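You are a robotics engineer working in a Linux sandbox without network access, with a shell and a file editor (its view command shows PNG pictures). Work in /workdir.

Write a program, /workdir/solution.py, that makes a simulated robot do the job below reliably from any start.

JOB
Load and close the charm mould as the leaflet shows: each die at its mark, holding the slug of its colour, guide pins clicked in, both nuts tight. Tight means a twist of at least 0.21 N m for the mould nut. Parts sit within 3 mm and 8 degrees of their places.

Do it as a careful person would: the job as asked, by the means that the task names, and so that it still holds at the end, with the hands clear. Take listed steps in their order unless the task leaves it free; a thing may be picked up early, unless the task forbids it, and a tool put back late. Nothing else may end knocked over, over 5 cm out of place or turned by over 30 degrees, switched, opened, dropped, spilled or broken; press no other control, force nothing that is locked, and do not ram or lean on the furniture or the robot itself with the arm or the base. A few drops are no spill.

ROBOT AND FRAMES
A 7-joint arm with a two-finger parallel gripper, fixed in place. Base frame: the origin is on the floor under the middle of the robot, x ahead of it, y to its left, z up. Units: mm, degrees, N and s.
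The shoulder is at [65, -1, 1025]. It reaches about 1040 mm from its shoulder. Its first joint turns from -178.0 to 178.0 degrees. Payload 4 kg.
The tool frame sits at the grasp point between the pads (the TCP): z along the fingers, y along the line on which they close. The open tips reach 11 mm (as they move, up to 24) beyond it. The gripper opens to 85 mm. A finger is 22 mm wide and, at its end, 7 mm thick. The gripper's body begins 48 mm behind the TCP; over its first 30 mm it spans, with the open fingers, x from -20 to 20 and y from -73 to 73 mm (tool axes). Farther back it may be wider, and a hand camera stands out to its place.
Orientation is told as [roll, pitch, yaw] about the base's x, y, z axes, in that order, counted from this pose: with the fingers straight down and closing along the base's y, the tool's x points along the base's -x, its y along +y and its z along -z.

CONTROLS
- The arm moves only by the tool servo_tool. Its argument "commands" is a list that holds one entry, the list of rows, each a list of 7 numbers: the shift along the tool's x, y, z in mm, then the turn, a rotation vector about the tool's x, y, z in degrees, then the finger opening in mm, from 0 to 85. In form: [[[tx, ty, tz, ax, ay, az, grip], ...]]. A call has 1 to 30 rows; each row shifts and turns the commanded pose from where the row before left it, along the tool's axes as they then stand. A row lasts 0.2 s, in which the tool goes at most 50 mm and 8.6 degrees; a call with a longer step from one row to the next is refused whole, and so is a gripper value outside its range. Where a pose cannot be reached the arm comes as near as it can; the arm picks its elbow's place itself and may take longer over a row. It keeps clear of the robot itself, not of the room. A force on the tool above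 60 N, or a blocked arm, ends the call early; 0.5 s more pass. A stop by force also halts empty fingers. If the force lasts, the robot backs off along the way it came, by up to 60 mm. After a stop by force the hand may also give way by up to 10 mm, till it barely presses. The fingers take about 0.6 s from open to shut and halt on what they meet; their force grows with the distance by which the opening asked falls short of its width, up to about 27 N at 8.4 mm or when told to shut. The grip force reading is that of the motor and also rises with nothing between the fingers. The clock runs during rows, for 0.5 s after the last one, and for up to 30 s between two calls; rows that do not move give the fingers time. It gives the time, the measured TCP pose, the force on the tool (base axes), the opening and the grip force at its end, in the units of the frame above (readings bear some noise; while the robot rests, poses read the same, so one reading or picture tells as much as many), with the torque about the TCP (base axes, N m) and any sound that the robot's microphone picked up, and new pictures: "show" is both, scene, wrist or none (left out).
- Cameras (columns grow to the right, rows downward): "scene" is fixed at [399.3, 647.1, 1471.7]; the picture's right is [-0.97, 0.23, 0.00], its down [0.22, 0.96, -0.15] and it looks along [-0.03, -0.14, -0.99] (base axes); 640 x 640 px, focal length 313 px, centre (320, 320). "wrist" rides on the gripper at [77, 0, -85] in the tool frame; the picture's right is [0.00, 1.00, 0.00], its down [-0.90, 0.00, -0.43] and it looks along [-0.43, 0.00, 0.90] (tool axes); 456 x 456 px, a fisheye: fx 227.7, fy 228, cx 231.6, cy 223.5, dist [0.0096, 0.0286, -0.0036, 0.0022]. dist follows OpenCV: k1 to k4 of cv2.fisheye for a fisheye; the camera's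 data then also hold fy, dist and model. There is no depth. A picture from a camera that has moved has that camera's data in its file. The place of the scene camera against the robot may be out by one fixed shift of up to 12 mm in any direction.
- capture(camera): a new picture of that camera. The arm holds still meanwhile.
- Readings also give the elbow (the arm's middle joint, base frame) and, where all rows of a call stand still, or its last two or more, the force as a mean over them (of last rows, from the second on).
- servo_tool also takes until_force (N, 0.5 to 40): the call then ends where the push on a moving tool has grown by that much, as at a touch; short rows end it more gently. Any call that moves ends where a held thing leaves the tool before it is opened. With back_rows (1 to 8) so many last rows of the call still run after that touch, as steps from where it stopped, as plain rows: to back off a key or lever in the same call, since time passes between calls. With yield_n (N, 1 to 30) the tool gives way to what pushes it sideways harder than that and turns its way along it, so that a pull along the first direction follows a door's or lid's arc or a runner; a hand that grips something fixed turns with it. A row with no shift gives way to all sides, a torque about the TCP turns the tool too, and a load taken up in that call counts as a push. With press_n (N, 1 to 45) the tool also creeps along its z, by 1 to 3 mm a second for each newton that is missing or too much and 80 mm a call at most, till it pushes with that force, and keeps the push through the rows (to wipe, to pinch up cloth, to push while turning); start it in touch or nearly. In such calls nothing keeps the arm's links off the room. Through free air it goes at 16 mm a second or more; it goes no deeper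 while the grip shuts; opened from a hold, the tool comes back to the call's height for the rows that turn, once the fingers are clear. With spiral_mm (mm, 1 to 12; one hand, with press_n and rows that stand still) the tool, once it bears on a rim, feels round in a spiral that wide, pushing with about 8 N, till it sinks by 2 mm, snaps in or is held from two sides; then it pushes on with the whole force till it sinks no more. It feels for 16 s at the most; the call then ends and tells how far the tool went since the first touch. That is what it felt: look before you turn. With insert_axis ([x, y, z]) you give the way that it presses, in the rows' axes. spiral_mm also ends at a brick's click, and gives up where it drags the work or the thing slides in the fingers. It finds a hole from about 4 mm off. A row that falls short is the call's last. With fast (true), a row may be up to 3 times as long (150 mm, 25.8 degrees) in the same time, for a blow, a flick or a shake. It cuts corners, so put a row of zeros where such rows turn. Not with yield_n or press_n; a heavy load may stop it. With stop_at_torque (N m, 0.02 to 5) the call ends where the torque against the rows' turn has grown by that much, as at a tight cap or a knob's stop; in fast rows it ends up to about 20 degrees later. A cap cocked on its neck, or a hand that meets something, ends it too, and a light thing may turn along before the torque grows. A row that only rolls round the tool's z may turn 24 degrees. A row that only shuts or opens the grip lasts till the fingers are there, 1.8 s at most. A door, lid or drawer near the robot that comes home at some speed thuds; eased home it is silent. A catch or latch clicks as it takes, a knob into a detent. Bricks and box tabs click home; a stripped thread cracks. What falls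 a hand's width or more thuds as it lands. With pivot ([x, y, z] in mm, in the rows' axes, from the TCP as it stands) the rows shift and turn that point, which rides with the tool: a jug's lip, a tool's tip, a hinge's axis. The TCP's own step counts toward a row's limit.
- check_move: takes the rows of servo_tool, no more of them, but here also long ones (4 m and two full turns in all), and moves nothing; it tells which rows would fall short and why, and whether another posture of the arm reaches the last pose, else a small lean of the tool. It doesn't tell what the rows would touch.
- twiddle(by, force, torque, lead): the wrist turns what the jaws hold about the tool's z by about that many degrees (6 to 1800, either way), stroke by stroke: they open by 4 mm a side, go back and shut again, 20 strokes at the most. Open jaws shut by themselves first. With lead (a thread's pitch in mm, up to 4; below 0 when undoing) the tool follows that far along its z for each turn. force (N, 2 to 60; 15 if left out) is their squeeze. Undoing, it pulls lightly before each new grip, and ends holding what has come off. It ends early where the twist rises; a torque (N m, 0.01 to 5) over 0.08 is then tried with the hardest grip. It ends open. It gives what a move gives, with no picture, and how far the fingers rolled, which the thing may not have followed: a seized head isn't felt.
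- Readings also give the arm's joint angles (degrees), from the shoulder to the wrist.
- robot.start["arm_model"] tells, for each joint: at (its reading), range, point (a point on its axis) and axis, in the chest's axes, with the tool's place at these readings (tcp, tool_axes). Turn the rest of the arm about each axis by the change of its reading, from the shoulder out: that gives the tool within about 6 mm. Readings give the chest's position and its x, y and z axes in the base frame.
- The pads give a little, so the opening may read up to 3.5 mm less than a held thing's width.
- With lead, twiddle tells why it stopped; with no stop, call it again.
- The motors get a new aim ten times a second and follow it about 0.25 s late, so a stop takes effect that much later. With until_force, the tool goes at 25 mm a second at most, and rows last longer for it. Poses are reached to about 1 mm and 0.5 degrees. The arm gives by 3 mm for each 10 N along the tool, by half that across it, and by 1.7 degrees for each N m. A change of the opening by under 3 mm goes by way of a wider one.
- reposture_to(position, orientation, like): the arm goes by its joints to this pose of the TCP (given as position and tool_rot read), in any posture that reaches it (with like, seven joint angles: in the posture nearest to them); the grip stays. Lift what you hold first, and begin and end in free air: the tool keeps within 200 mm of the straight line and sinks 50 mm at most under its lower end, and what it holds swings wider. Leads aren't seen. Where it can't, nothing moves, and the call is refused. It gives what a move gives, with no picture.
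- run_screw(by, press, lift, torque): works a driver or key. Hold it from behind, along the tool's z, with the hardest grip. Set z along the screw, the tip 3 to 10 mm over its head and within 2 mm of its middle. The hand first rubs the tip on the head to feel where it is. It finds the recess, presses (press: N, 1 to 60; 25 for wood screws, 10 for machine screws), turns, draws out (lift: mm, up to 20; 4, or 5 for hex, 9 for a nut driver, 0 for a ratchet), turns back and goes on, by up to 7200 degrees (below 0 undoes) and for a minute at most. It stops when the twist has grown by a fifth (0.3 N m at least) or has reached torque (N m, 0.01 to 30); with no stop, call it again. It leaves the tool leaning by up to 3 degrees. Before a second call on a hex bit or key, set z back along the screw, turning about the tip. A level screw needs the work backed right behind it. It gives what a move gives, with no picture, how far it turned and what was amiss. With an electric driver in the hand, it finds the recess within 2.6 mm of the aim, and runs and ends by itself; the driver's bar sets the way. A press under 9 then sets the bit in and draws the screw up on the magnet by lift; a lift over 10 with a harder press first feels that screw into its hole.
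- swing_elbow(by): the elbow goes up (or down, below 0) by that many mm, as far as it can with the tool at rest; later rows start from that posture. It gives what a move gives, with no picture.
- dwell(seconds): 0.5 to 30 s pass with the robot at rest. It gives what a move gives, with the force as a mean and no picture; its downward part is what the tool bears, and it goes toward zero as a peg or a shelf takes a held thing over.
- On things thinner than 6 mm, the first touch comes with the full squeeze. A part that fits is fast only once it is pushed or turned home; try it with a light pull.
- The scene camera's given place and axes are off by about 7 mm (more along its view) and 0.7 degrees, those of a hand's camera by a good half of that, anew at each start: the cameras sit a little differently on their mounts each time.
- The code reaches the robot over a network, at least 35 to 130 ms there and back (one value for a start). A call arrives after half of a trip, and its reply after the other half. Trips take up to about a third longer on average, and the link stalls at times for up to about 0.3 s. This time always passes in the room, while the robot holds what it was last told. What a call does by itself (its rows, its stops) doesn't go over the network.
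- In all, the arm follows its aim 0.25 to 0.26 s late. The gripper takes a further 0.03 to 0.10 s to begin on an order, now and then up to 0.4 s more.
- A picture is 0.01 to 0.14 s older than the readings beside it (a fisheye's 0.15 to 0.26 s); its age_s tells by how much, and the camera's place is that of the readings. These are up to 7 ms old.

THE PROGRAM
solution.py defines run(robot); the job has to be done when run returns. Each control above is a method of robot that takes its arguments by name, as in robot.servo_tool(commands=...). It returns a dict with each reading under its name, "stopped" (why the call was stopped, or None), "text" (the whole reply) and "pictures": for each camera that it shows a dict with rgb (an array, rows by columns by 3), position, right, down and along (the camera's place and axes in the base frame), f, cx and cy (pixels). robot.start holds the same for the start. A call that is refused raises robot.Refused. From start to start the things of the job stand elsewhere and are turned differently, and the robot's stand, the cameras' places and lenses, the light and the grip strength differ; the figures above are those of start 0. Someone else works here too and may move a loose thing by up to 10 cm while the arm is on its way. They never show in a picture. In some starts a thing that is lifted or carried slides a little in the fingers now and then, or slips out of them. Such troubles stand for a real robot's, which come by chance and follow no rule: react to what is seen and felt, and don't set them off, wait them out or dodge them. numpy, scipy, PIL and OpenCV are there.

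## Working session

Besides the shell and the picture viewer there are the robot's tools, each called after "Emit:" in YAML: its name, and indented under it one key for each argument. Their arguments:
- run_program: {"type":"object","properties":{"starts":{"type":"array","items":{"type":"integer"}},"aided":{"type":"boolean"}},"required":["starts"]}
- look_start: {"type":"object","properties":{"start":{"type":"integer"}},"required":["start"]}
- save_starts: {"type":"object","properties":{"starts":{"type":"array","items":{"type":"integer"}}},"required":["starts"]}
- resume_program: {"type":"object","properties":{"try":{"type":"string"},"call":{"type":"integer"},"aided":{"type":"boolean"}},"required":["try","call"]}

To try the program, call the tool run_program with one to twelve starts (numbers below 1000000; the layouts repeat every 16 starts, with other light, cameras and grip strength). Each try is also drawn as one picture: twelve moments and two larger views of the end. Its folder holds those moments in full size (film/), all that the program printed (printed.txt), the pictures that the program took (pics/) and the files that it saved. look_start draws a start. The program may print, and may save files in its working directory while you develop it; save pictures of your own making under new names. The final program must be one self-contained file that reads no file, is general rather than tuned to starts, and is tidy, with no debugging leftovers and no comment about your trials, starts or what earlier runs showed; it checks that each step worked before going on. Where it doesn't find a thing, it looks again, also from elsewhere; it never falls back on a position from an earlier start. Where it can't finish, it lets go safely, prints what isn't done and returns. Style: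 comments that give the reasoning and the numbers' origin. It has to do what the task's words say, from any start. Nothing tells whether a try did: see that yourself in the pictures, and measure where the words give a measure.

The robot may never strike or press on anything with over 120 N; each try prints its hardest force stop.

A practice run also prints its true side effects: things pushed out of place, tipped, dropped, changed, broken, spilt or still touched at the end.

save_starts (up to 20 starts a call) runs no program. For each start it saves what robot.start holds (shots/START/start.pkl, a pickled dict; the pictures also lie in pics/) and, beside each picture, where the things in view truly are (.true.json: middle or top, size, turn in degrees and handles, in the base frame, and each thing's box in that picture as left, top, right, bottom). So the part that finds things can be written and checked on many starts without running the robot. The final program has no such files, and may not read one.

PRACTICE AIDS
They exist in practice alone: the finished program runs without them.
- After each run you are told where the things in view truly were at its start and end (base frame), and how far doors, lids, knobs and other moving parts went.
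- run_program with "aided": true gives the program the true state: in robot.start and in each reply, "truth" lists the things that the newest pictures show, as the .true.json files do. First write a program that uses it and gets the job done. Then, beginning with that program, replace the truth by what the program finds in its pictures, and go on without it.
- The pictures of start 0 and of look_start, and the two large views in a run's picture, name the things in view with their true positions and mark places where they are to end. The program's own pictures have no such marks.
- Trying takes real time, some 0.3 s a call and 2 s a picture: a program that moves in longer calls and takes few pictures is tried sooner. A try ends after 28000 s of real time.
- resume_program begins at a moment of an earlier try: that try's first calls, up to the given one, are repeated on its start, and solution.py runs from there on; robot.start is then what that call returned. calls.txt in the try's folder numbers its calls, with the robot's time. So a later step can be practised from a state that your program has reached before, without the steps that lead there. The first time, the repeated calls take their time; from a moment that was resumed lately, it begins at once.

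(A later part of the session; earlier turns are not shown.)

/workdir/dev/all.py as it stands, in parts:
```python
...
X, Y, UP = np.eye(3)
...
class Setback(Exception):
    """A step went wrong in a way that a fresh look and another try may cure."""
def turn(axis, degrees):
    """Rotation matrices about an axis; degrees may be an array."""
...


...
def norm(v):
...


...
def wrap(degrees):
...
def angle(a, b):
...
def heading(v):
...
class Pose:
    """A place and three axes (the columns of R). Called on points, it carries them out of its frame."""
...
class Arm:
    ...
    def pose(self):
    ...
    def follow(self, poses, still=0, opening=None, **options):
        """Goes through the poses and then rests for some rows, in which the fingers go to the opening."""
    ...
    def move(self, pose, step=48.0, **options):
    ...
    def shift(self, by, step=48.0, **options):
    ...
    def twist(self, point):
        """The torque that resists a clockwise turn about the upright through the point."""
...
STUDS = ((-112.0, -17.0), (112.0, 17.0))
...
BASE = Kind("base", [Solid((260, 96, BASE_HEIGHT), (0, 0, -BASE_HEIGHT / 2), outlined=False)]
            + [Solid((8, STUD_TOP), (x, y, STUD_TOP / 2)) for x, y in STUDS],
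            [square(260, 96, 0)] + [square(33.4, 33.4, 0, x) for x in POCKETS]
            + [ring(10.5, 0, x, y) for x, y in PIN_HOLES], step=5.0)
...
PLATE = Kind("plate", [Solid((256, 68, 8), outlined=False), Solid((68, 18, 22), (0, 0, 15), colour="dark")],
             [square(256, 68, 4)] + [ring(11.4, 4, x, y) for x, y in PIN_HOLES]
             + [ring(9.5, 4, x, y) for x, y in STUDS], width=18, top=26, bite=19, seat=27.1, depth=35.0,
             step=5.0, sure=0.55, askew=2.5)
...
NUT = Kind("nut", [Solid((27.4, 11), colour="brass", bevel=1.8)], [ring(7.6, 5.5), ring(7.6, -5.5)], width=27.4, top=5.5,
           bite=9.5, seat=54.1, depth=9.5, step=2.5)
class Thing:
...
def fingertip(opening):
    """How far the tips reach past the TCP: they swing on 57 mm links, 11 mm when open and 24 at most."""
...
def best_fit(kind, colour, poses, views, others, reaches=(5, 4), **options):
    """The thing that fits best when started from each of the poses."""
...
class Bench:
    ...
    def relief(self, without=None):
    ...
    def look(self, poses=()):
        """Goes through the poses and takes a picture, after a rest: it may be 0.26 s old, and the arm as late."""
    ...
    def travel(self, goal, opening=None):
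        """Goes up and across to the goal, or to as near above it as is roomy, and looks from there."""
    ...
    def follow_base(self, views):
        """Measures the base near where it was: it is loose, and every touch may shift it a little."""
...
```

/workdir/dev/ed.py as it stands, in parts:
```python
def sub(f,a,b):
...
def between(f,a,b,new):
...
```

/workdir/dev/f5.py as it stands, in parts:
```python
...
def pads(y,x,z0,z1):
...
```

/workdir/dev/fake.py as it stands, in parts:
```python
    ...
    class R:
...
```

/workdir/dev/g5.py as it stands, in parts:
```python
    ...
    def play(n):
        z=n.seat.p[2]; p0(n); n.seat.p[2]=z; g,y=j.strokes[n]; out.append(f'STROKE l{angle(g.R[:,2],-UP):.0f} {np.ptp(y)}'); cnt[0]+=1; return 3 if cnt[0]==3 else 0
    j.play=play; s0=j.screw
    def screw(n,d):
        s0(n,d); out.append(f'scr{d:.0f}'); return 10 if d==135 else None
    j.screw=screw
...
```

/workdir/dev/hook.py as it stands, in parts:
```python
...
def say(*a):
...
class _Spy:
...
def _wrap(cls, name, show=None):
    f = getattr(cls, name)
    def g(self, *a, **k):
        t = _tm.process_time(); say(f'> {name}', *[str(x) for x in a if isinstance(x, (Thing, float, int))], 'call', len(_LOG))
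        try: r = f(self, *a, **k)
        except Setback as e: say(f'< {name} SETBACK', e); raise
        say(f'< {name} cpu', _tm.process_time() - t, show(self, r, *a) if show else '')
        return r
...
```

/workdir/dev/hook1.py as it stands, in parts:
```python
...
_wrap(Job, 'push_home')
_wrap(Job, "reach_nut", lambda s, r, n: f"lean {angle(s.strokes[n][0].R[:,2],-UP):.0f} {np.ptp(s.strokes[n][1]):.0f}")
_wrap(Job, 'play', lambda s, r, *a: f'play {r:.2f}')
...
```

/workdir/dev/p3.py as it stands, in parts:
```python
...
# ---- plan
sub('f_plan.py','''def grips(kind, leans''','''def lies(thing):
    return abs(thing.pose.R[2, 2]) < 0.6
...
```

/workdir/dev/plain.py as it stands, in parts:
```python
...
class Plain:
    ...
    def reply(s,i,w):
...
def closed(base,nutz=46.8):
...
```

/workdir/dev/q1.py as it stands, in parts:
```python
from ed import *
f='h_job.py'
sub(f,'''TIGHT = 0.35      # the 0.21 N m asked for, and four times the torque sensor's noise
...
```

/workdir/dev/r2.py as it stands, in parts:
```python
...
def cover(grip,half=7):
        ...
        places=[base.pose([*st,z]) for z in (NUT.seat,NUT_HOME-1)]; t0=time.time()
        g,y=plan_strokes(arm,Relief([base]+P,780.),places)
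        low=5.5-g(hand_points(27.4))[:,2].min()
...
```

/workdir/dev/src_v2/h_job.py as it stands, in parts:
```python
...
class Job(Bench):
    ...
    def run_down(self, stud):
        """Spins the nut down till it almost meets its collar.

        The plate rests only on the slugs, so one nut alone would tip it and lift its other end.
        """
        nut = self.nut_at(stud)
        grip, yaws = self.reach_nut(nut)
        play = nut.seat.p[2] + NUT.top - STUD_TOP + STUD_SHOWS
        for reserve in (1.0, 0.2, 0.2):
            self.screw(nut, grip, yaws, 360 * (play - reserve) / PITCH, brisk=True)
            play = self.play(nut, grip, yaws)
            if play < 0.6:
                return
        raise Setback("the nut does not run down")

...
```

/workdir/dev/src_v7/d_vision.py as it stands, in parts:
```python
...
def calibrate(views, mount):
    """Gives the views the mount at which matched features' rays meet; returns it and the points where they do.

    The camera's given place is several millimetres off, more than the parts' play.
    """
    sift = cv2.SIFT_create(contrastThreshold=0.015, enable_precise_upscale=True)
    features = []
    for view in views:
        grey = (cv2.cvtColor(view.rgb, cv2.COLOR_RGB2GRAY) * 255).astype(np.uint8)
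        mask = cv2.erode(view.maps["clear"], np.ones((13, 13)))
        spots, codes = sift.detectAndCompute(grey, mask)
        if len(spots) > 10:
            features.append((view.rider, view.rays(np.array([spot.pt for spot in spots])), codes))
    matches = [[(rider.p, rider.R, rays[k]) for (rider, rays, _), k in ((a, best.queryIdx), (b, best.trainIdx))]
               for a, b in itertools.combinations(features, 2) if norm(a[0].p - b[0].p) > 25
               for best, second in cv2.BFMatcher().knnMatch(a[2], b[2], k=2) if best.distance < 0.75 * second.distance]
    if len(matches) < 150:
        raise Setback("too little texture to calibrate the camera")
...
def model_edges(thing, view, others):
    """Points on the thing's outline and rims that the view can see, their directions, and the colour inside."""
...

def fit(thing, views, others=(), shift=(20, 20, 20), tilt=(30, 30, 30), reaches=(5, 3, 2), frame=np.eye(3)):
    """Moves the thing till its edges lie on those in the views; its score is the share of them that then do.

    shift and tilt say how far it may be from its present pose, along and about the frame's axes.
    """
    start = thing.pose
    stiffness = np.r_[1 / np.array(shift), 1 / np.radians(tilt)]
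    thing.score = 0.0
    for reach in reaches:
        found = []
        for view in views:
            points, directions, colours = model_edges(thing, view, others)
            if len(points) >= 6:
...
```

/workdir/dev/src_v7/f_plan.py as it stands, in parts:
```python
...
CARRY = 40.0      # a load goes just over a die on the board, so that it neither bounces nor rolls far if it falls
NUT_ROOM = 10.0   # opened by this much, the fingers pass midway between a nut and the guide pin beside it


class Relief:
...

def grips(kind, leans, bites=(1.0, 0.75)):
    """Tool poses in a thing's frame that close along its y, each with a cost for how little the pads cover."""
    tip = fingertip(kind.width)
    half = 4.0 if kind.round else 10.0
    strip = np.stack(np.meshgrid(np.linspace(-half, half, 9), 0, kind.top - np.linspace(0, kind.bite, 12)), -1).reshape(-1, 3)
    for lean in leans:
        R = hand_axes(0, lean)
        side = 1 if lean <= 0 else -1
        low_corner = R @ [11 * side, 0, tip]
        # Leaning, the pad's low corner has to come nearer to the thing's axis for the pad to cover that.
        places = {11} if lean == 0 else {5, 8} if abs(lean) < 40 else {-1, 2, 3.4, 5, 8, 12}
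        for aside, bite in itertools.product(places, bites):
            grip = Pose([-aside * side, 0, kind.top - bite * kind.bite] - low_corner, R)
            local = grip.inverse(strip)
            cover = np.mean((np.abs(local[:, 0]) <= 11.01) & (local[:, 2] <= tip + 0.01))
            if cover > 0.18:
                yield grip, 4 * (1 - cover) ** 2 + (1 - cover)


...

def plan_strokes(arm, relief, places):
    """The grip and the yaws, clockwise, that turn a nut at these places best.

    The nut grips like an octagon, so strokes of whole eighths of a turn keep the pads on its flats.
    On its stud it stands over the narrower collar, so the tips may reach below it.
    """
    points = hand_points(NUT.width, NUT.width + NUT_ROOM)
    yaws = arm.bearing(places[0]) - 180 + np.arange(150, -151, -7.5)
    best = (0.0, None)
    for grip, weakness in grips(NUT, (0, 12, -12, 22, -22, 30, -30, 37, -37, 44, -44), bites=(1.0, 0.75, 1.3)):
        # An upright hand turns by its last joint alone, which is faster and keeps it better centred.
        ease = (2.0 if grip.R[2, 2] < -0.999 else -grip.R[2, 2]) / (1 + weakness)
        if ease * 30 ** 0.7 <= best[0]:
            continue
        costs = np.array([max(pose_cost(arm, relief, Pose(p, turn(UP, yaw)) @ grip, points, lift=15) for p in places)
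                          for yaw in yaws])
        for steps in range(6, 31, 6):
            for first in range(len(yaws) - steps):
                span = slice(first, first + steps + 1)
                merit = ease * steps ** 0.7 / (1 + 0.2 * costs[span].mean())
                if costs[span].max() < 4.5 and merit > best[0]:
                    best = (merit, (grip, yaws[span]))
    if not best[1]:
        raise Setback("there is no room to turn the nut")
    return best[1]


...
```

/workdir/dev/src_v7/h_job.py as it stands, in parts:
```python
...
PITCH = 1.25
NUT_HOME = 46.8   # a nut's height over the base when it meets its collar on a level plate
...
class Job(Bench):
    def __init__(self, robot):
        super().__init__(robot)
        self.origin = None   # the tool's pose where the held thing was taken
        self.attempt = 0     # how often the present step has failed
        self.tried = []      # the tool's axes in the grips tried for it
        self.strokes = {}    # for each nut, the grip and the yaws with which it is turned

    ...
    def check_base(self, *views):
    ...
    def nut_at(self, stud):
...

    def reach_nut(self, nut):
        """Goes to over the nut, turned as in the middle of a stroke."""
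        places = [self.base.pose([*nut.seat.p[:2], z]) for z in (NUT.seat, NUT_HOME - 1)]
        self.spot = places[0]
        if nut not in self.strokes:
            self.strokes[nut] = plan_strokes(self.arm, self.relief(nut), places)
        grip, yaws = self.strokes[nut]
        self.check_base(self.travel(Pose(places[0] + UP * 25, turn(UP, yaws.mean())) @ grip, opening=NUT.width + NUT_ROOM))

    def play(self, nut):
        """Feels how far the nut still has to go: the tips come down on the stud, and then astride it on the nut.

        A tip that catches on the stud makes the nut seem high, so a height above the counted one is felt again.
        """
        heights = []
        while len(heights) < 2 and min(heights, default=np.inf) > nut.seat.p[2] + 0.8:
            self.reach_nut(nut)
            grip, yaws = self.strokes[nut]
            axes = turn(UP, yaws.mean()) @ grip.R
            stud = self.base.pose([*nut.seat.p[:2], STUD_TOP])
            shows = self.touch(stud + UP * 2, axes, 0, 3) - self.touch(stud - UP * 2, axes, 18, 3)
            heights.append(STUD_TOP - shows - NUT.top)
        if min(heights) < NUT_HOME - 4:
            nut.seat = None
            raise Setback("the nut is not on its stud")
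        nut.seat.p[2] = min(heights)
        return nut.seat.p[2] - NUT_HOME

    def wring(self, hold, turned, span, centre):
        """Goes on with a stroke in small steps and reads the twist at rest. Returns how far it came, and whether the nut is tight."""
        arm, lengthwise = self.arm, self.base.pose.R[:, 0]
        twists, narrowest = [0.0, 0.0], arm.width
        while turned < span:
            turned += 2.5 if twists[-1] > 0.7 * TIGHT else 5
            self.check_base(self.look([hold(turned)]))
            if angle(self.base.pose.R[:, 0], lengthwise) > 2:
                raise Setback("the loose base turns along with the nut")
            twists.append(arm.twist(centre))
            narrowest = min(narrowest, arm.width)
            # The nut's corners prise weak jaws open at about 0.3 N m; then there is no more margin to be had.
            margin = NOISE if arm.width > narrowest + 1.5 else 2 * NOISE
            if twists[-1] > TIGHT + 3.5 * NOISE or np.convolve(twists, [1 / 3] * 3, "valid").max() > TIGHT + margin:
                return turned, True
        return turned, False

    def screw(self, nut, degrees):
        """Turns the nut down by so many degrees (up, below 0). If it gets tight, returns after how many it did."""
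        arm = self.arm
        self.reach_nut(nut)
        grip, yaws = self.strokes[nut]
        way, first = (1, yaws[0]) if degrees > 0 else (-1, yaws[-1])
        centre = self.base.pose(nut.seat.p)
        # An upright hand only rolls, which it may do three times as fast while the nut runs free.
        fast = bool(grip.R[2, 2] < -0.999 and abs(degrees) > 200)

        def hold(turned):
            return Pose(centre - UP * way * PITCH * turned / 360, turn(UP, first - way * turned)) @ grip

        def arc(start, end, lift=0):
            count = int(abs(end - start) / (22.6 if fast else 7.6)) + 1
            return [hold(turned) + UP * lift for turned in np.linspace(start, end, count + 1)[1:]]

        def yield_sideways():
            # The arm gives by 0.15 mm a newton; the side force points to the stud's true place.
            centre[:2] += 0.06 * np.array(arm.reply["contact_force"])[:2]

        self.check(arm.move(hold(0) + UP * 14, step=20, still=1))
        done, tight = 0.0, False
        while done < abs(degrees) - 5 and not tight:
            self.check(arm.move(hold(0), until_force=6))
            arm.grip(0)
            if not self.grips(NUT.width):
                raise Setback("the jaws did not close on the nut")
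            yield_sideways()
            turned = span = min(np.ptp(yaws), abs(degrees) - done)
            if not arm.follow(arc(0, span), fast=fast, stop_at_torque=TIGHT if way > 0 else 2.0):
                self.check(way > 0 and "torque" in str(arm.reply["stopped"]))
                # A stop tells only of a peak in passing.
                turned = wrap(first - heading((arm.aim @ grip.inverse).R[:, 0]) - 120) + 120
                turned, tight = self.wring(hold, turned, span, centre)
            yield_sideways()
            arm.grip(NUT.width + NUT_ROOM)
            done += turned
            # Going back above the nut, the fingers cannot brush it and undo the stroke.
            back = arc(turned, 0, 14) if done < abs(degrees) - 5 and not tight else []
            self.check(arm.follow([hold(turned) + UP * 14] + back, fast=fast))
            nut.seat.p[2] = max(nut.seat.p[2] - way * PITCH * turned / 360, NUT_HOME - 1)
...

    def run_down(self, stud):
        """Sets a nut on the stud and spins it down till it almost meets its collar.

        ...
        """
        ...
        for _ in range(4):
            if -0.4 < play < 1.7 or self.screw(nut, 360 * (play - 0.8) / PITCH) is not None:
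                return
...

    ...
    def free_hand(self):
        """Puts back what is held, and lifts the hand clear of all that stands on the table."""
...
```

```bash
cd /workdir/dev; cat > q2.py <<'EOF'
from ed import *
d='d_vision.py'
sub(d,'''reaches=(5, 3, 2), frame=np.eye(3)):
    """Moves the thing till its edges lie on those in the views; its score is the share of them that then do.

    shift and tilt say how far it may be from its present pose, along and about the frame's axes.
''','''reaches=(5, 3, 2), frame=np.eye(3), riders=()):
    """Moves the thing till its edges lie on those in the views; its score is the share of them that then do.

    shift and tilt say how far it may be from its present pose, along and about the frame's axes.
    The edges of riders, which are seated on it, count as its own.
''')
sub(d,'''        for view in views:
            points, directions, colours = model_edges(thing, view, others)
''','''        for rider in riders:
            rider.pose = thing.pose @ rider.seat
        for view, piece in itertools.product(views, [thing, *riders]):
            points, directions, colours = model_edges(piece, view, others)
''')
EOF
python3 q2.py; cat > r4.py <<'EOF'
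from plain import *
r=Plain('019_start141')
for name,kinds in (('none',()),('nuts',(NUT,)),('plate+nuts',(PLATE,NUT))):
    print(name)
    base=Thing(BASE,Pose([268,649,805.6],turn(UP,-134)))
    o=[]
    for i in [i for i in r.ids if 548<=i<=796]:
        near=r.view(i,27); c=base.pose([112,17,0])
        if min(norm((near.tool.p-base.pose([*st,0]))[:2]) for st in STUDS)>130: continue
        w=27 if near.tool.p[2]<885 else 37 if min(norm((near.tool.p-base.pose([*st,0]))[:2]) for st in STUDS)<25 else 6
        v=r.view(i,w); P=closed(base,47.5); riders=[p for p in P if p.kind in kinds]
        b0=base.pose; s0=fit(base,[v],P,shift=(3,3,0.1),tilt=(0.05,0.05,1),reaches=(4,2,2),riders=riders)
        if s0<=0.6:
            starts = [b0 @ Pose((x, y, 0), turn(UP, yaw)) for x in (-6, 0, 6) for y in (-6, 0, 6) for yaw in (-2, 0, 2)]
            f=best_fit(BASE,None,starts,[v],P,shift=(5,5,.1),tilt=(.05,.05,2),riders=riders); base.pose=f.pose if f.score>.45 else b0; base.score=f.score
        o.append(f'{i}:{s0:.2f}/{base.score:.2f} {base.pose.p[0]:.1f},{base.pose.p[1]:.1f},{heading(base.pose.R[:,0]):.1f}')
    for k in range(0,len(o),5): print('  ',' | '.join(o[k:k+5]))
EOF
time python3 r4.py
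```

```text
none
   548:0.71/0.71 269.5,650.3,-134.1 | 562:0.87/0.87 271.4,650.0,-135.3 | 570:0.67/0.67 269.5,650.2,-135.2 | 583:0.48/0.86 272.9,648.9,-136.1 | 592:0.74/0.74 271.6,648.8,-136.0
   597:0.75/0.75 270.8,649.0,-136.1 | 598:0.72/0.72 270.3,649.5,-136.2 | 599:0.69/0.69 270.2,649.6,-136.3 | 600:0.66/0.66 270.8,648.7,-136.0 | 601:0.69/0.69 271.1,648.6,-136.0
   602:0.56/0.60 274.5,646.9,-135.3 | 606:0.42/0.48 269.4,655.1,-134.8 | 608:0.49/0.47 264.5,652.9,-135.5 | 609:0.26/0.63 273.2,651.2,-135.1 | 619:0.74/0.74 273.8,652.4,-135.4
   620:0.71/0.71 273.4,652.2,-135.4 | 621:0.78/0.78 272.8,652.1,-135.1 | 626:0.82/0.82 273.2,651.1,-135.6 | 627:0.84/0.84 272.9,651.3,-135.6 | 628:0.79/0.79 273.2,650.5,-135.7
   629:0.78/0.78 273.5,649.9,-136.0 | 633:0.86/0.86 274.1,650.9,-136.3 | 638:0.82/0.82 274.3,651.0,-136.3 | 639:0.75/0.75 274.0,650.6,-136.3 | 640:0.74/0.74 274.2,650.9,-136.3
   641:0.76/0.76 273.7,651.0,-136.5 | 642:0.78/0.78 274.2,650.7,-136.4 | 643:0.83/0.83 274.1,650.8,-136.2 | 645:0.86/0.86 274.1,650.8,-136.3 | 646:0.90/0.90 274.3,650.6,-136.3
   647:0.89/0.89 274.1,650.7,-136.3 | 651:0.74/0.74 272.9,650.4,-136.2 | 656:0.86/0.86 272.7,651.5,-135.4 | 657:0.84/0.84 272.6,651.3,-135.4 | 658:0.79/0.79 272.4,651.4,-135.4
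   659:0.29/0.69 273.8,656.4,-134.2 | 662:0.64/0.64 272.2,657.1,-134.6 | 664:0.75/0.75 274.2,657.2,-134.6 | 665:0.61/0.61 274.5,655.8,-134.4 | 674:0.87/0.87 274.4,657.0,-134.5
   675:0.78/0.78 273.7,656.9,-134.5 | 677:0.71/0.71 273.8,656.6,-134.6 | 682:0.26/0.69 274.8,660.8,-132.9 | 683:0.63/0.63 274.9,661.4,-133.0 | 686:0.65/0.65 275.0,661.9,-133.5
   688:0.61/0.61 275.6,661.7,-133.4 | 690:0.61/0.61 274.8,662.2,-133.2 | 699:0.81/0.81 276.3,662.7,-133.4 | 701:0.74/0.74 275.4,662.7,-133.5 | 703:0.73/0.73 274.5,662.7,-133.7
   704:0.60/0.60 274.4,662.7,-133.4 | 706:0.81/0.81 274.4,662.6,-133.4 | 717:0.84/0.84 276.1,662.8,-133.4 | 718:0.67/0.67 275.4,662.5,-133.6 | 719:0.71/0.71 274.3,662.5,-133.7
   724:0.83/0.83 274.5,662.3,-133.0 | 725:0.62/0.62 274.1,662.5,-133.3 | 726:0.76/0.76 274.0,662.1,-133.2 | 727:0.59/0.65 272.2,666.6,-133.7 | 731:0.46/0.76 276.0,667.9,-132.2
   732:0.00/0.00 276.0,667.9,-132.2 | 733:0.66/0.66 274.7,667.1,-132.6 | 744:0.88/0.88 275.7,667.5,-132.1 | 745:0.76/0.76 275.6,667.1,-132.3 | 746:0.59/0.68 270.9,668.9,-134.3
   751:0.26/0.71 271.3,659.7,-132.9 | 752:0.44/0.66 276.8,664.4,-132.7 | 753:0.66/0.66 276.7,663.3,-132.7 | 757:0.92/0.92 276.5,665.4,-133.3 | 762:0.86/0.86 277.0,665.5,-133.4
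   763:0.85/0.85 276.7,665.2,-133.4 | 764:0.86/0.86 276.9,665.4,-133.4 | 768:0.69/0.69 275.7,664.9,-133.2 | 783:0.90/0.90 277.1,665.5,-133.4
nuts
   548:0.63/0.63 270.2,649.7,-134.2 | 562:0.78/0.78 271.5,650.1,-135.2 | 570:0.60/0.60 269.3,649.9,-135.6 | 583:0.56/0.81 272.9,648.9,-136.1 | 592:0.64/0.64 272.0,648.4,-136.1
   597:0.49/0.48 271.0,648.8,-136.1 | 598:0.57/0.56 270.2,649.3,-136.3 | 599:0.51/0.50 270.5,649.7,-136.6 | 600:0.54/0.53 270.7,648.9,-135.8 | 601:0.55/0.56 271.0,648.3,-135.8
   602:0.48/0.48 271.4,650.0,-135.4 | 606:0.58/0.58 273.0,651.6,-135.3 | 608:0.71/0.71 272.5,652.1,-135.8 | 609:0.64/0.64 272.6,652.0,-135.5 | 619:0.71/0.71 273.8,652.3,-135.4
   620:0.70/0.70 273.6,652.3,-135.5 | 621:0.63/0.63 273.1,651.8,-135.2 | 626:0.73/0.73 273.1,651.0,-135.7 | 627:0.75/0.75 272.9,651.2,-135.7 | 628:0.64/0.64 273.3,650.5,-135.8
   629:0.63/0.63 273.6,649.9,-136.1 | 633:0.80/0.80 274.4,651.2,-136.3 | 638:0.78/0.78 274.3,651.0,-136.3 | 639:0.74/0.74 274.0,650.6,-136.3 | 640:0.73/0.73 274.2,651.0,-136.3
   641:0.73/0.73 273.9,651.0,-136.3 | 642:0.77/0.77 274.2,650.7,-136.3 | 643:0.80/0.80 274.2,650.9,-136.2 | 645:0.82/0.82 274.3,650.9,-136.2 | 646:0.86/0.86 274.4,650.7,-136.3
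   647:0.83/0.83 274.2,650.8,-136.3 | 651:0.56/0.56 272.2,650.8,-136.8 | 656:0.71/0.71 272.6,651.4,-135.5 | 657:0.68/0.68 272.6,651.2,-135.5 | 658:0.58/0.58 271.7,651.4,-135.7
   659:0.14/0.44 271.7,651.4,-135.7 | 662:0.30/0.63 272.3,657.2,-134.8 | 664:0.69/0.69 273.9,656.8,-134.6 | 665:0.61/0.61 274.4,655.6,-134.3 | 674:0.80/0.80 274.3,656.9,-134.5
   675:0.75/0.75 273.9,657.0,-134.5 | 677:0.60/0.60 274.3,655.9,-134.7 | 682:0.17/0.35 274.3,655.9,-134.7 | 683:0.18/0.39 274.3,655.9,-134.7 | 686:0.50/0.69 275.3,661.8,-133.7
   688:0.63/0.63 275.6,662.0,-133.4 | 690:0.63/0.63 274.7,662.1,-133.5 | 699:0.73/0.73 276.3,662.7,-133.4 | 701:0.72/0.72 275.4,662.6,-133.4 | 703:0.71/0.71 274.1,662.7,-134.0
   704:0.68/0.68 274.4,662.6,-133.7 | 706:0.84/0.84 275.8,661.2,-133.5 | 717:0.74/0.74 276.0,662.8,-133.3 | 718:0.69/0.69 275.5,662.7,-133.5 | 719:0.56/0.57 274.4,662.1,-133.8
   724:0.72/0.72 274.6,662.4,-133.0 | 725:0.50/0.50 273.9,662.3,-133.4 | 726:0.53/0.53 273.5,662.3,-133.4 | 727:0.72/0.72 273.9,664.4,-133.4 | 731:0.67/0.67 275.8,667.6,-132.2
   732:0.00/0.00 275.8,667.6,-132.2 | 733:0.71/0.71 273.8,666.6,-132.9 | 744:0.79/0.79 275.5,667.4,-132.1 | 745:0.74/0.74 275.5,667.0,-132.2 | 746:0.51/0.52 272.3,667.9,-133.9
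   751:0.44/0.67 276.4,664.9,-133.0 | 752:0.63/0.63 277.1,664.5,-132.8 | 753:0.58/0.53 274.0,665.5,-134.3 | 757:0.36/0.84 276.9,665.7,-133.3 | 762:0.77/0.77 276.9,665.4,-133.4
   763:0.77/0.77 276.6,665.1,-133.4 | 764:0.77/0.77 276.8,665.2,-133.4 | 768:0.57/0.60 273.6,665.5,-135.0 | 783:0.31/0.82 277.4,665.8,-133.4
plate+nuts
   548:0.61/0.61 270.1,649.8,-134.2 | 562:0.59/0.59 271.4,650.6,-135.1 | 570:0.58/0.58 269.7,649.6,-135.4 | 583:0.62/0.62 272.5,649.4,-135.8 | 592:0.63/0.63 272.4,648.1,-135.9
   597:0.54/0.53 270.7,649.2,-136.3 | 598:0.51/0.50 270.4,649.2,-136.3 | 599:0.48/0.46 270.8,649.5,-136.4 | 600:0.54/0.55 271.1,648.8,-135.8 | 601:0.54/0.53 271.6,648.2,-135.7
   602:0.42/0.42 271.6,648.2,-135.7 | 606:0.36/0.47 273.1,651.5,-135.2 | 608:0.63/0.63 272.3,652.2,-135.9 | 609:0.58/0.59 272.6,652.1,-135.4 | 619:0.68/0.68 273.8,652.6,-135.3
   620:0.64/0.64 273.9,652.9,-135.3 | 621:0.57/0.58 273.9,651.2,-134.8 | 626:0.72/0.72 273.1,651.0,-135.7 | 627:0.74/0.74 272.9,651.2,-135.7 | 628:0.65/0.65 273.4,650.5,-135.9
   629:0.65/0.65 273.9,650.0,-136.2 | 633:0.68/0.68 274.2,651.5,-136.0 | 638:0.62/0.62 274.6,651.0,-136.3 | 639:0.60/0.60 274.5,650.8,-136.3 | 640:0.59/0.59 274.6,651.1,-136.4
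   641:0.58/0.58 274.4,651.1,-136.3 | 642:0.60/0.60 274.6,650.8,-136.3 | 643:0.60/0.60 274.6,651.0,-136.3 | 645:0.60/0.60 274.8,651.0,-136.3 | 646:0.64/0.64 274.9,651.0,-136.4
   647:0.62/0.62 274.8,651.0,-136.4 | 651:0.54/0.54 274.0,649.7,-135.8 | 656:0.57/0.68 272.8,651.4,-135.5 | 657:0.67/0.67 272.8,651.4,-135.4 | 658:0.61/0.61 272.6,651.6,-135.4
   659:0.17/0.44 272.6,651.6,-135.4 | 662:0.26/0.55 272.3,657.3,-134.9 | 664:0.63/0.63 274.9,657.9,-134.3 | 665:0.51/0.50 274.4,655.7,-134.2 | 674:0.72/0.72 274.6,657.2,-134.3
   675:0.68/0.68 274.4,657.5,-134.3 | 677:0.57/0.58 275.4,655.2,-134.1 | 682:0.18/0.38 275.4,655.2,-134.1 | 683:0.19/0.40 275.4,655.2,-134.1 | 686:0.41/0.73 275.3,662.0,-133.4
   688:0.52/0.52 275.8,662.0,-133.3 | 690:0.57/0.58 274.6,662.3,-133.7 | 699:0.69/0.69 276.5,662.9,-133.2 | 701:0.68/0.68 275.7,663.0,-133.2 | 703:0.62/0.62 274.5,662.5,-133.6
   704:0.58/0.58 274.5,662.7,-133.7 | 706:0.87/0.87 275.5,661.8,-133.5 | 717:0.70/0.70 276.2,663.0,-133.2 | 718:0.64/0.64 275.9,663.0,-133.3 | 719:0.49/0.51 274.1,662.8,-134.1
   724:0.72/0.72 274.8,662.6,-133.1 | 725:0.50/0.47 274.0,662.4,-133.4 | 726:0.51/0.50 273.2,662.5,-133.7 | 727:0.64/0.64 273.7,664.7,-133.6 | 731:0.61/0.61 275.9,667.6,-132.1
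   732:0.00/0.00 275.9,667.6,-132.1 | 733:0.58/0.59 273.4,667.1,-133.1 | 744:0.72/0.72 275.7,667.6,-132.0 | 745:0.64/0.64 276.0,667.7,-132.1 | 746:0.54/0.53 277.2,666.0,-131.4
   751:0.43/0.66 276.5,665.0,-133.1 | 752:0.66/0.66 277.2,664.4,-132.7 | 753:0.63/0.63 277.2,664.2,-132.8 | 757:0.73/0.73 276.8,665.8,-133.1 | 762:0.64/0.64 277.0,665.3,-133.4
   763:0.66/0.66 276.7,665.1,-133.4 | 764:0.64/0.64 277.0,665.2,-133.4 | 768:0.57/0.59 278.1,663.6,-132.2 | 783:0.58/0.71 277.2,665.9,-133.1
real	2m31.335s
user	2m25.220s
sys	0m2.487s
```

```bash
cd /workdir/dev; cp src_v7/d_vision.py src/; cat > q3.py <<'EOF'
from ed import *
p='f_plan.py'
sub(p,'''def grips(kind, leans, bites=(1.0, 0.75)):
    """Tool poses in a thing's frame that close along its y, each with a cost for how little the pads cover."""
    tip = fingertip(kind.width)
    half = 4.0 if kind.round else 10.0
''','''def grips(kind, leans, bites=(1.0, 0.75), half=None):
    """Tool poses in a thing's frame that close along its y, each with a cost for how little the pads cover
    of a strip that reaches by half to either side of its middle."""
    tip = fingertip(kind.width)
    half = half or (4.0 if kind.round else 10.0)
''')
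sub(p,'''def plan_strokes(arm, relief, places):''','''def plan_strokes(arm, relief, places, firm):''')
sub(p,'''    On its stud it stands over the narrower collar, so the tips may reach below it.
''','''    On its stud it stands over the narrower collar, so the tips may reach below it. Long strokes are best to
    spin it. A firm grip covers the flats out to their corners, or a twist would squeeze the nut from the pads.
''')
sub(p,'''    for grip, weakness in grips(NUT, (0, 12, -12, 22, -22, 30, -30, 37, -37, 44, -44), bites=(1.0, 0.75, 1.3)):
''','''    for grip, weakness in grips(NUT, (0, 12, -12, 22, -22, 30, -30, 37, -37, 44, -44), (1.0, 0.75, 1.3, 1.7), 7 if firm else 4):
''')
sub(p,'''/ (1 + weakness)
''','''/ (1 + (6 if firm else 1) * weakness)
''')
f='h_job.py'
sub(f,'''        self.strokes = {}    # for each nut, the grip and the yaws with which it is turned''','''        self.strokes = {}    # for each nut, the grips and the yaws with which it is spun and tightened''')
between(f,'''    def reach_nut(self, nut):''','''    def play(self, nut):''','''    def reach_nut(self, nut, firm=False):
        """Goes to over the nut, turned as in the middle of a stroke, and returns the stroke's grip and yaws."""
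        places = [self.base.pose([*nut.seat.p[:2], z]) for z in (NUT_HOME + 3 if firm else NUT.seat, NUT_HOME - 1)]
        self.spot = places[0]
        if (nut, firm) not in self.strokes:
            self.strokes[nut, firm] = plan_strokes(self.arm, self.relief(nut), places, firm)
        grip, yaws = self.strokes[nut, firm]
        over = Pose(self.base.pose([*nut.seat.p[:2], NUT.seat + 25]), turn(UP, yaws.mean())) @ grip
        self.check_base(self.travel(over, opening=NUT.width + NUT_ROOM))
        return grip, yaws

''')
sub(f,'''            self.reach_nut(nut)
            grip, yaws = self.strokes[nut]
            axes =''','''            grip, yaws = self.reach_nut(nut)
            axes =''')
sub(f,'''    def screw(self, nut, degrees):''','''    def screw(self, nut, degrees, firm=True):''')
sub(f,'''        self.reach_nut(nut)
        grip, yaws = self.strokes[nut]
        way, first''','''        grip, yaws = self.reach_nut(nut, firm)
        way, first''')
sub(f,'''and abs(degrees) > 200)''','''and not firm)''')
sub(f,'''self.screw(nut, 360 * (play - 0.8) / PITCH) is not None''','''self.screw(nut, 360 * (play - 0.8) / PITCH, firm=False) is not None''')
sub(f,'''            if angle(self.base.pose.R[:, 0], lengthwise) > 2:
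''','''            if not self.grips(NUT.width):
                raise Setback("the nut slid out of the jaws")
            if angle(self.base.pose.R[:, 0], lengthwise) > 2:
''')
EOF
python3 q3.py; sed -i 's/g,y=plan_strokes(arm,Relief(\[base\]+P,780.),places)/places[0]=base.pose([*st,NUT_HOME+3]); g,y=plan_strokes(arm,Relief([base]+P,780.),places,True)/' r2.py; python3 r2.py; sed -i 's/,places,True)/,places,False)/; s/places\[0\]=base.pose(\[\*st,NUT_HOME+3\]); //' r2.py; python3 r2.py
```

```text
0 r790 lean 30 bite 16.2 span 45 cover 1.00 end 1.00 5.2s | r570 lean 0 bite 9.5 span 135 cover 1.00 end 1.00 0.6s
1 r530 lean 0 bite 9.5 span 90 cover 1.00 end 1.00 0.5s | r740 lean 12 bite 12.4 span 90 cover 0.93 end 0.17 5.4s
2 r812 lean 30 bite 16.2 span 45 cover 1.00 end 1.00 5.4s | r608 lean 0 bite 9.5 span 225 cover 1.00 end 1.00 0.7s
3 r635 lean 0 bite 9.5 span 135 cover 1.00 end 1.00 0.7s | r671 lean 0 bite 9.5 span 90 cover 1.00 end 1.00 0.6s
4 r669 lean 0 bite 9.5 span 90 cover 1.00 end 1.00 0.7s | r510 lean 0 bite 9.5 span 225 cover 1.00 end 1.00 0.8s
5 r789 lean 22 bite 16.2 span 45 cover 1.00 end 1.00 5.1s | r608 lean 0 bite 9.5 span 135 cover 1.00 end 1.00 0.6s
6 r593 lean 0 bite 9.5 span 90 cover 1.00 end 1.00 0.6s | r736 lean 22 bite 16.2 span 90 cover 1.00 end 1.00 4.2s
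7 r800 lean 30 bite 16.2 span 45 cover 0.97 end 0.75 5.3s | r585 lean 0 bite 9.5 span 135 cover 1.00 end 1.00 0.6s
8 r440 lean 0 bite 9.5 span 225 cover 1.00 end 1.00 0.6s | r654 lean 0 bite 9.5 span 225 cover 1.00 end 1.00 0.6s
9 r806 lean 22 bite 16.2 span 45 cover 1.00 end 1.00 4.7s | r634 lean 0 bite 9.5 span 135 cover 1.00 end 1.00 0.5s
10 r500 lean 0 bite 9.5 span 225 cover 1.00 end 1.00 0.6s | r668 lean 0 bite 9.5 span 135 cover 1.00 end 1.00 0.5s
11 r596 lean 0 bite 9.5 span 225 cover 1.00 end 1.00 0.6s | r444 lean 0 bite 9.5 span 135 cover 1.00 end 1.00 0.6s
12 r527 lean 0 bite 9.5 span 90 cover 1.00 end 1.00 0.6s | r729 lean 12 bite 12.4 span 135 cover 0.99 end 0.92 3.1s
13 r790 lean 30 bite 16.2 span 45 cover 1.00 end 1.00 4.9s | r575 lean 0 bite 9.5 span 135 cover 1.00 end 1.00 0.7s
14 r642 lean 0 bite 9.5 span 135 cover 1.00 end 1.00 0.6s | r427 lean 0 bite 9.5 span 135 cover 1.00 end 1.00 0.7s
15 r717 lean 22 bite 12.4 span 135 cover 0.93 end 0.75 5.5s | r499 lean 0 bite 9.5 span 90 cover 1.00 end 1.00 0.8s
0 r790 lean 30 bite 9.5 span 90 cover 0.58 end 0.17 11.7s | r570 lean 0 bite 7.1 span 225 cover 0.67 end 0.67 0.9s
1 r530 lean 0 bite 7.1 span 225 cover 0.67 end 0.67 0.8s | r740 lean 22 bite 9.5 span 135 cover 0.68 end 0.42 8.4s
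2 r812 lean 30 bite 9.5 span 90 cover 0.58 end 0.17 8.4s | r608 lean 0 bite 9.5 span 225 cover 1.00 end 1.00 0.6s
3 r635 lean 0 bite 9.5 span 135 cover 1.00 end 1.00 1.0s | r671 lean 0 bite 7.1 span 225 cover 0.67 end 0.67 0.8s
4 r669 lean 0 bite 7.1 span 225 cover 0.67 end 0.67 0.8s | r510 lean 0 bite 9.5 span 225 cover 1.00 end 1.00 0.7s
5 r789 lean 22 bite 12.4 span 90 cover 0.93 end 0.75 7.3s | r608 lean 0 bite 9.5 span 135 cover 1.00 end 1.00 0.8s
6 r593 lean 0 bite 7.1 span 225 cover 0.67 end 0.67 0.8s | r736 lean 22 bite 9.5 span 135 cover 0.68 end 0.42 8.3s
7 r800 lean 30 bite 9.5 span 90 cover 0.58 end 0.17 8.4s | r585 lean 0 bite 7.1 span 225 cover 0.67 end 0.67 0.7s
8 r440 lean 0 bite 9.5 span 225 cover 1.00 end 1.00 0.4s | r654 lean 0 bite 9.5 span 225 cover 1.00 end 1.00 0.5s
9 r806 lean 30 bite 9.5 span 90 cover 0.58 end 0.17 8.6s | r634 lean 0 bite 9.5 span 135 cover 1.00 end 1.00 1.1s
10 r500 lean 0 bite 9.5 span 225 cover 1.00 end 1.00 0.6s | r668 lean 0 bite 9.5 span 135 cover 1.00 end 1.00 0.8s
11 r596 lean 0 bite 9.5 span 225 cover 1.00 end 1.00 0.6s | r444 lean 0 bite 9.5 span 135 cover 1.00 end 1.00 0.9s
12 r527 lean 0 bite 7.1 span 225 cover 0.67 end 0.67 0.8s | r729 lean 12 bite 12.4 span 135 cover 0.99 end 0.92 10.3s
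13 r790 lean 30 bite 9.5 span 90 cover 0.58 end 0.17 9.9s | r575 lean 0 bite 7.1 span 225 cover 0.67 end 0.67 0.8s
14 r642 lean 0 bite 7.1 span 225 cover 0.67 end 0.67 0.8s | r427 lean 0 bite 7.1 span 225 cover 0.67 end 0.67 0.7s
15 r717 lean 12 bite 9.5 span 135 cover 0.75 end 0.00 8.1s | r499 lean 0 bite 7.1 span 225 cover 0.67 end 0.67 0.9s
```

```bash
cd /workdir/dev; cat > q4.py <<'EOF'
from ed import *
p='f_plan.py'
sub(p,'(6 if firm else 1)','(12 if firm else 1)')
sub(p,'points, lift=15)','points, lift=NUT_LIFT)')
sub(p,'''the guide pin beside it
''','''the guide pin beside it
NUT_LIFT = 18.0   # raised by this much, they clear the nut from the deepest grip
''')
f='h_job.py'
s=open('src/'+f).read()
i=s.index('    def screw('); j=s.index('    def run_down(')
b=s[i:j].replace('hold(0) + UP * 14','hold(0) + UP * NUT_LIFT').replace('arc(turned, 0, 14)','arc(turned, 0, NUT_LIFT)').replace('hold(turned) + UP * 14','hold(turned) + UP * NUT_LIFT')
open('src/'+f,'w').write(s[:i]+b+s[j:])
EOF
python3 q4.py; sed -n '/def screw/,/def run_down/p' src/h_job.py
python3 - <<'EOF'
s=open('/workdir/dev/hook1.py').read()
s=s.replace('''lambda s, r, n: f"lean {angle(s.strokes[n][0].R[:,2],-UP):.0f} {np.ptp(s.strokes[n][1]):.0f}")''','''lambda s, r, *a: f"lean {angle(r[0].R[:,2],-UP):.0f} {np.ptp(r[1]):.0f}")''')
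open('/workdir/dev/hook1.py','w').write(s)
s=open('/workdir/dev/hook.py').read()
s=s.replace("def g(self, *a, **k):","def g(self, *a, **k):")
s=open('/workdir/dev/g5.py').read()
s=s.replace("g,y=j.strokes[n]","g,y=j.strokes[n,False]").replace("def screw(n,d):\n        s0(n,d)","def screw(n,d,**k):\n        s0(n,d,**k)")
open('/workdir/dev/g5.py','w').write(s)
EOF
cat > hook5.py <<'EOF'
def _after(job):
    arm = job.arm
    for press in (0, 5, 0, 5):
        for stud in STUDS:
            nut = job.nut_at(stud)
            if not nut: continue
            try:
                grip, yaws = job.reach_nut(nut, True); c = job.base.pose(nut.seat.p); y0 = heading(job.base.pose.R[:, 0])
                hold = lambda a: Pose(c, turn(UP, yaws[0] - a)) @ grip
                arm.move(hold(0) + UP * 18, still=1); arm.move(hold(0), until_force=6); arm.grip(0); o = []
                c[:2] += 0.06 * np.array(arm.reply["contact_force"])[:2]
                arm.follow([hold(0) + -UP * press], still=1); a = 0; tw = 0
                while a < min(np.ptp(yaws), 60):
                    a += 2.5 if tw > 0.15 else 5
                    job.follow_base([job.look([hold(a) + -UP * press])]); t = [arm.twist(c)]; F = np.array(arm.reply['contact_force'])
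                    arm.follow([], still=1); t.append(arm.twist(c)); tw = np.mean(t); d = wrap(heading(job.base.pose.R[:, 0]) - y0)
                    o.append(f'[{a:.0f}: {t[0]*100:.0f} {t[1]*100:.0f} w{arm.width:.1f} z{F[2]:.0f} l{norm(F[:2]):.0f} b{d:.1f}]')
                    if tw > 0.7 or abs(d) > 2 or arm.width < 20: break
                say('PROBE', press, 'lean %.0f' % angle(grip.R[:, 2], -UP), ' '.join(o))
                arm.follow([hold(a)]); arm.grip(38); arm.shift(UP * 32)
            except Setback as e:
                say('PROBE setback', e); job.free_hand()
EOF
python3 g5.py 13 2>&1 | tail -3; ./build.sh hook.py hook1.py hook5.py
```

```text
    def screw(self, nut, degrees, firm=True):
        """Turns the nut down by so many degrees (up, below 0). If it gets tight, returns after how many it did."""
        arm = self.arm
        grip, yaws = self.reach_nut(nut, firm)
        way, first = (1, yaws[0]) if degrees > 0 else (-1, yaws[-1])
        centre = self.base.pose(nut.seat.p)
        # An upright hand only rolls, which it may do three times as fast while the nut runs free.
        fast = bool(grip.R[2, 2] < -0.999 and not firm)

        def hold(turned):
            return Pose(centre - UP * way * PITCH * turned / 360, turn(UP, first - way * turned)) @ grip

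        def arc(start, end, lift=0):
            count = int(abs(end - start) / (22.6 if fast else 7.6)) + 1
            return [hold(turned) + UP * lift for turned in np.linspace(start, end, count + 1)[1:]]

        def yield_sideways():
            # The arm gives by 0.15 mm a newton; the side force points to the stud's true place.
            centre[:2] += 0.06 * np.array(arm.reply["contact_force"])[:2]

        self.check(arm.move(hold(0) + UP * NUT_LIFT, step=20, still=1))
        done, tight = 0.0, False
        while done < abs(degrees) - 5 and not tight:
            self.check(arm.move(hold(0), until_force=6))
            arm.grip(0)
            if not self.grips(NUT.width):
                raise Setback("the jaws did not close on the nut")
            yield_sideways()
            turned = span = min(np.ptp(yaws), abs(degrees) - done)
            if not arm.follow(arc(0, span), fast=fast, stop_at_torque=TIGHT if way > 0 else 2.0):
                self.check(way > 0 and "torque" in str(arm.reply["stopped"]))
                # A stop tells only of a peak in passing.
                turned = wrap(first - heading((arm.aim @ grip.inverse).R[:, 0]) - 120) + 120
                turned, tight = self.wring(hold, turned, span, centre)
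            yield_sideways()
            arm.grip(NUT.width + NUT_ROOM)
            done += turned
            # Going back above the nut, the fingers cannot brush it and undo the stroke.
            back = arc(turned, 0, NUT_LIFT) if done < abs(degrees) - 5 and not tight else []
            self.check(arm.follow([hold(turned) + UP * NUT_LIFT] + back, fast=fast))
            nut.seat.p[2] = max(nut.seat.p[2] - way * PITCH * turned / 360, NUT_HOME - 1)
            centre[2] = self.base.pose(nut.seat.p)[2]
        self.check(arm.shift(UP * 14))
        return done if tight else None

    def run_down(self, stud):
13 809 die l12 0s | die l12 0s | die l0 0s | die l0 0s | slu l12 2s | slu l12 2s | slu l0 2s | slu l0 2s | pin l22 2s | pin l0 2s | pla l12 0s | col l22 2s | col l12 1s | nut l22 2s | scr1872 | STROKE l30 90.0 | nut l0 1s | scr1872 | STROKE l0 225.0 | scr135 | scr135 | STROKE l30 90.0 | STROKE l0 225.0 | scr-173 | scr-317 | STROKE l0 225.0 | STROKE l30 90.0 | scr135 | scr135 | STROKE l0 225.0 | STROKE l30 90.0
```

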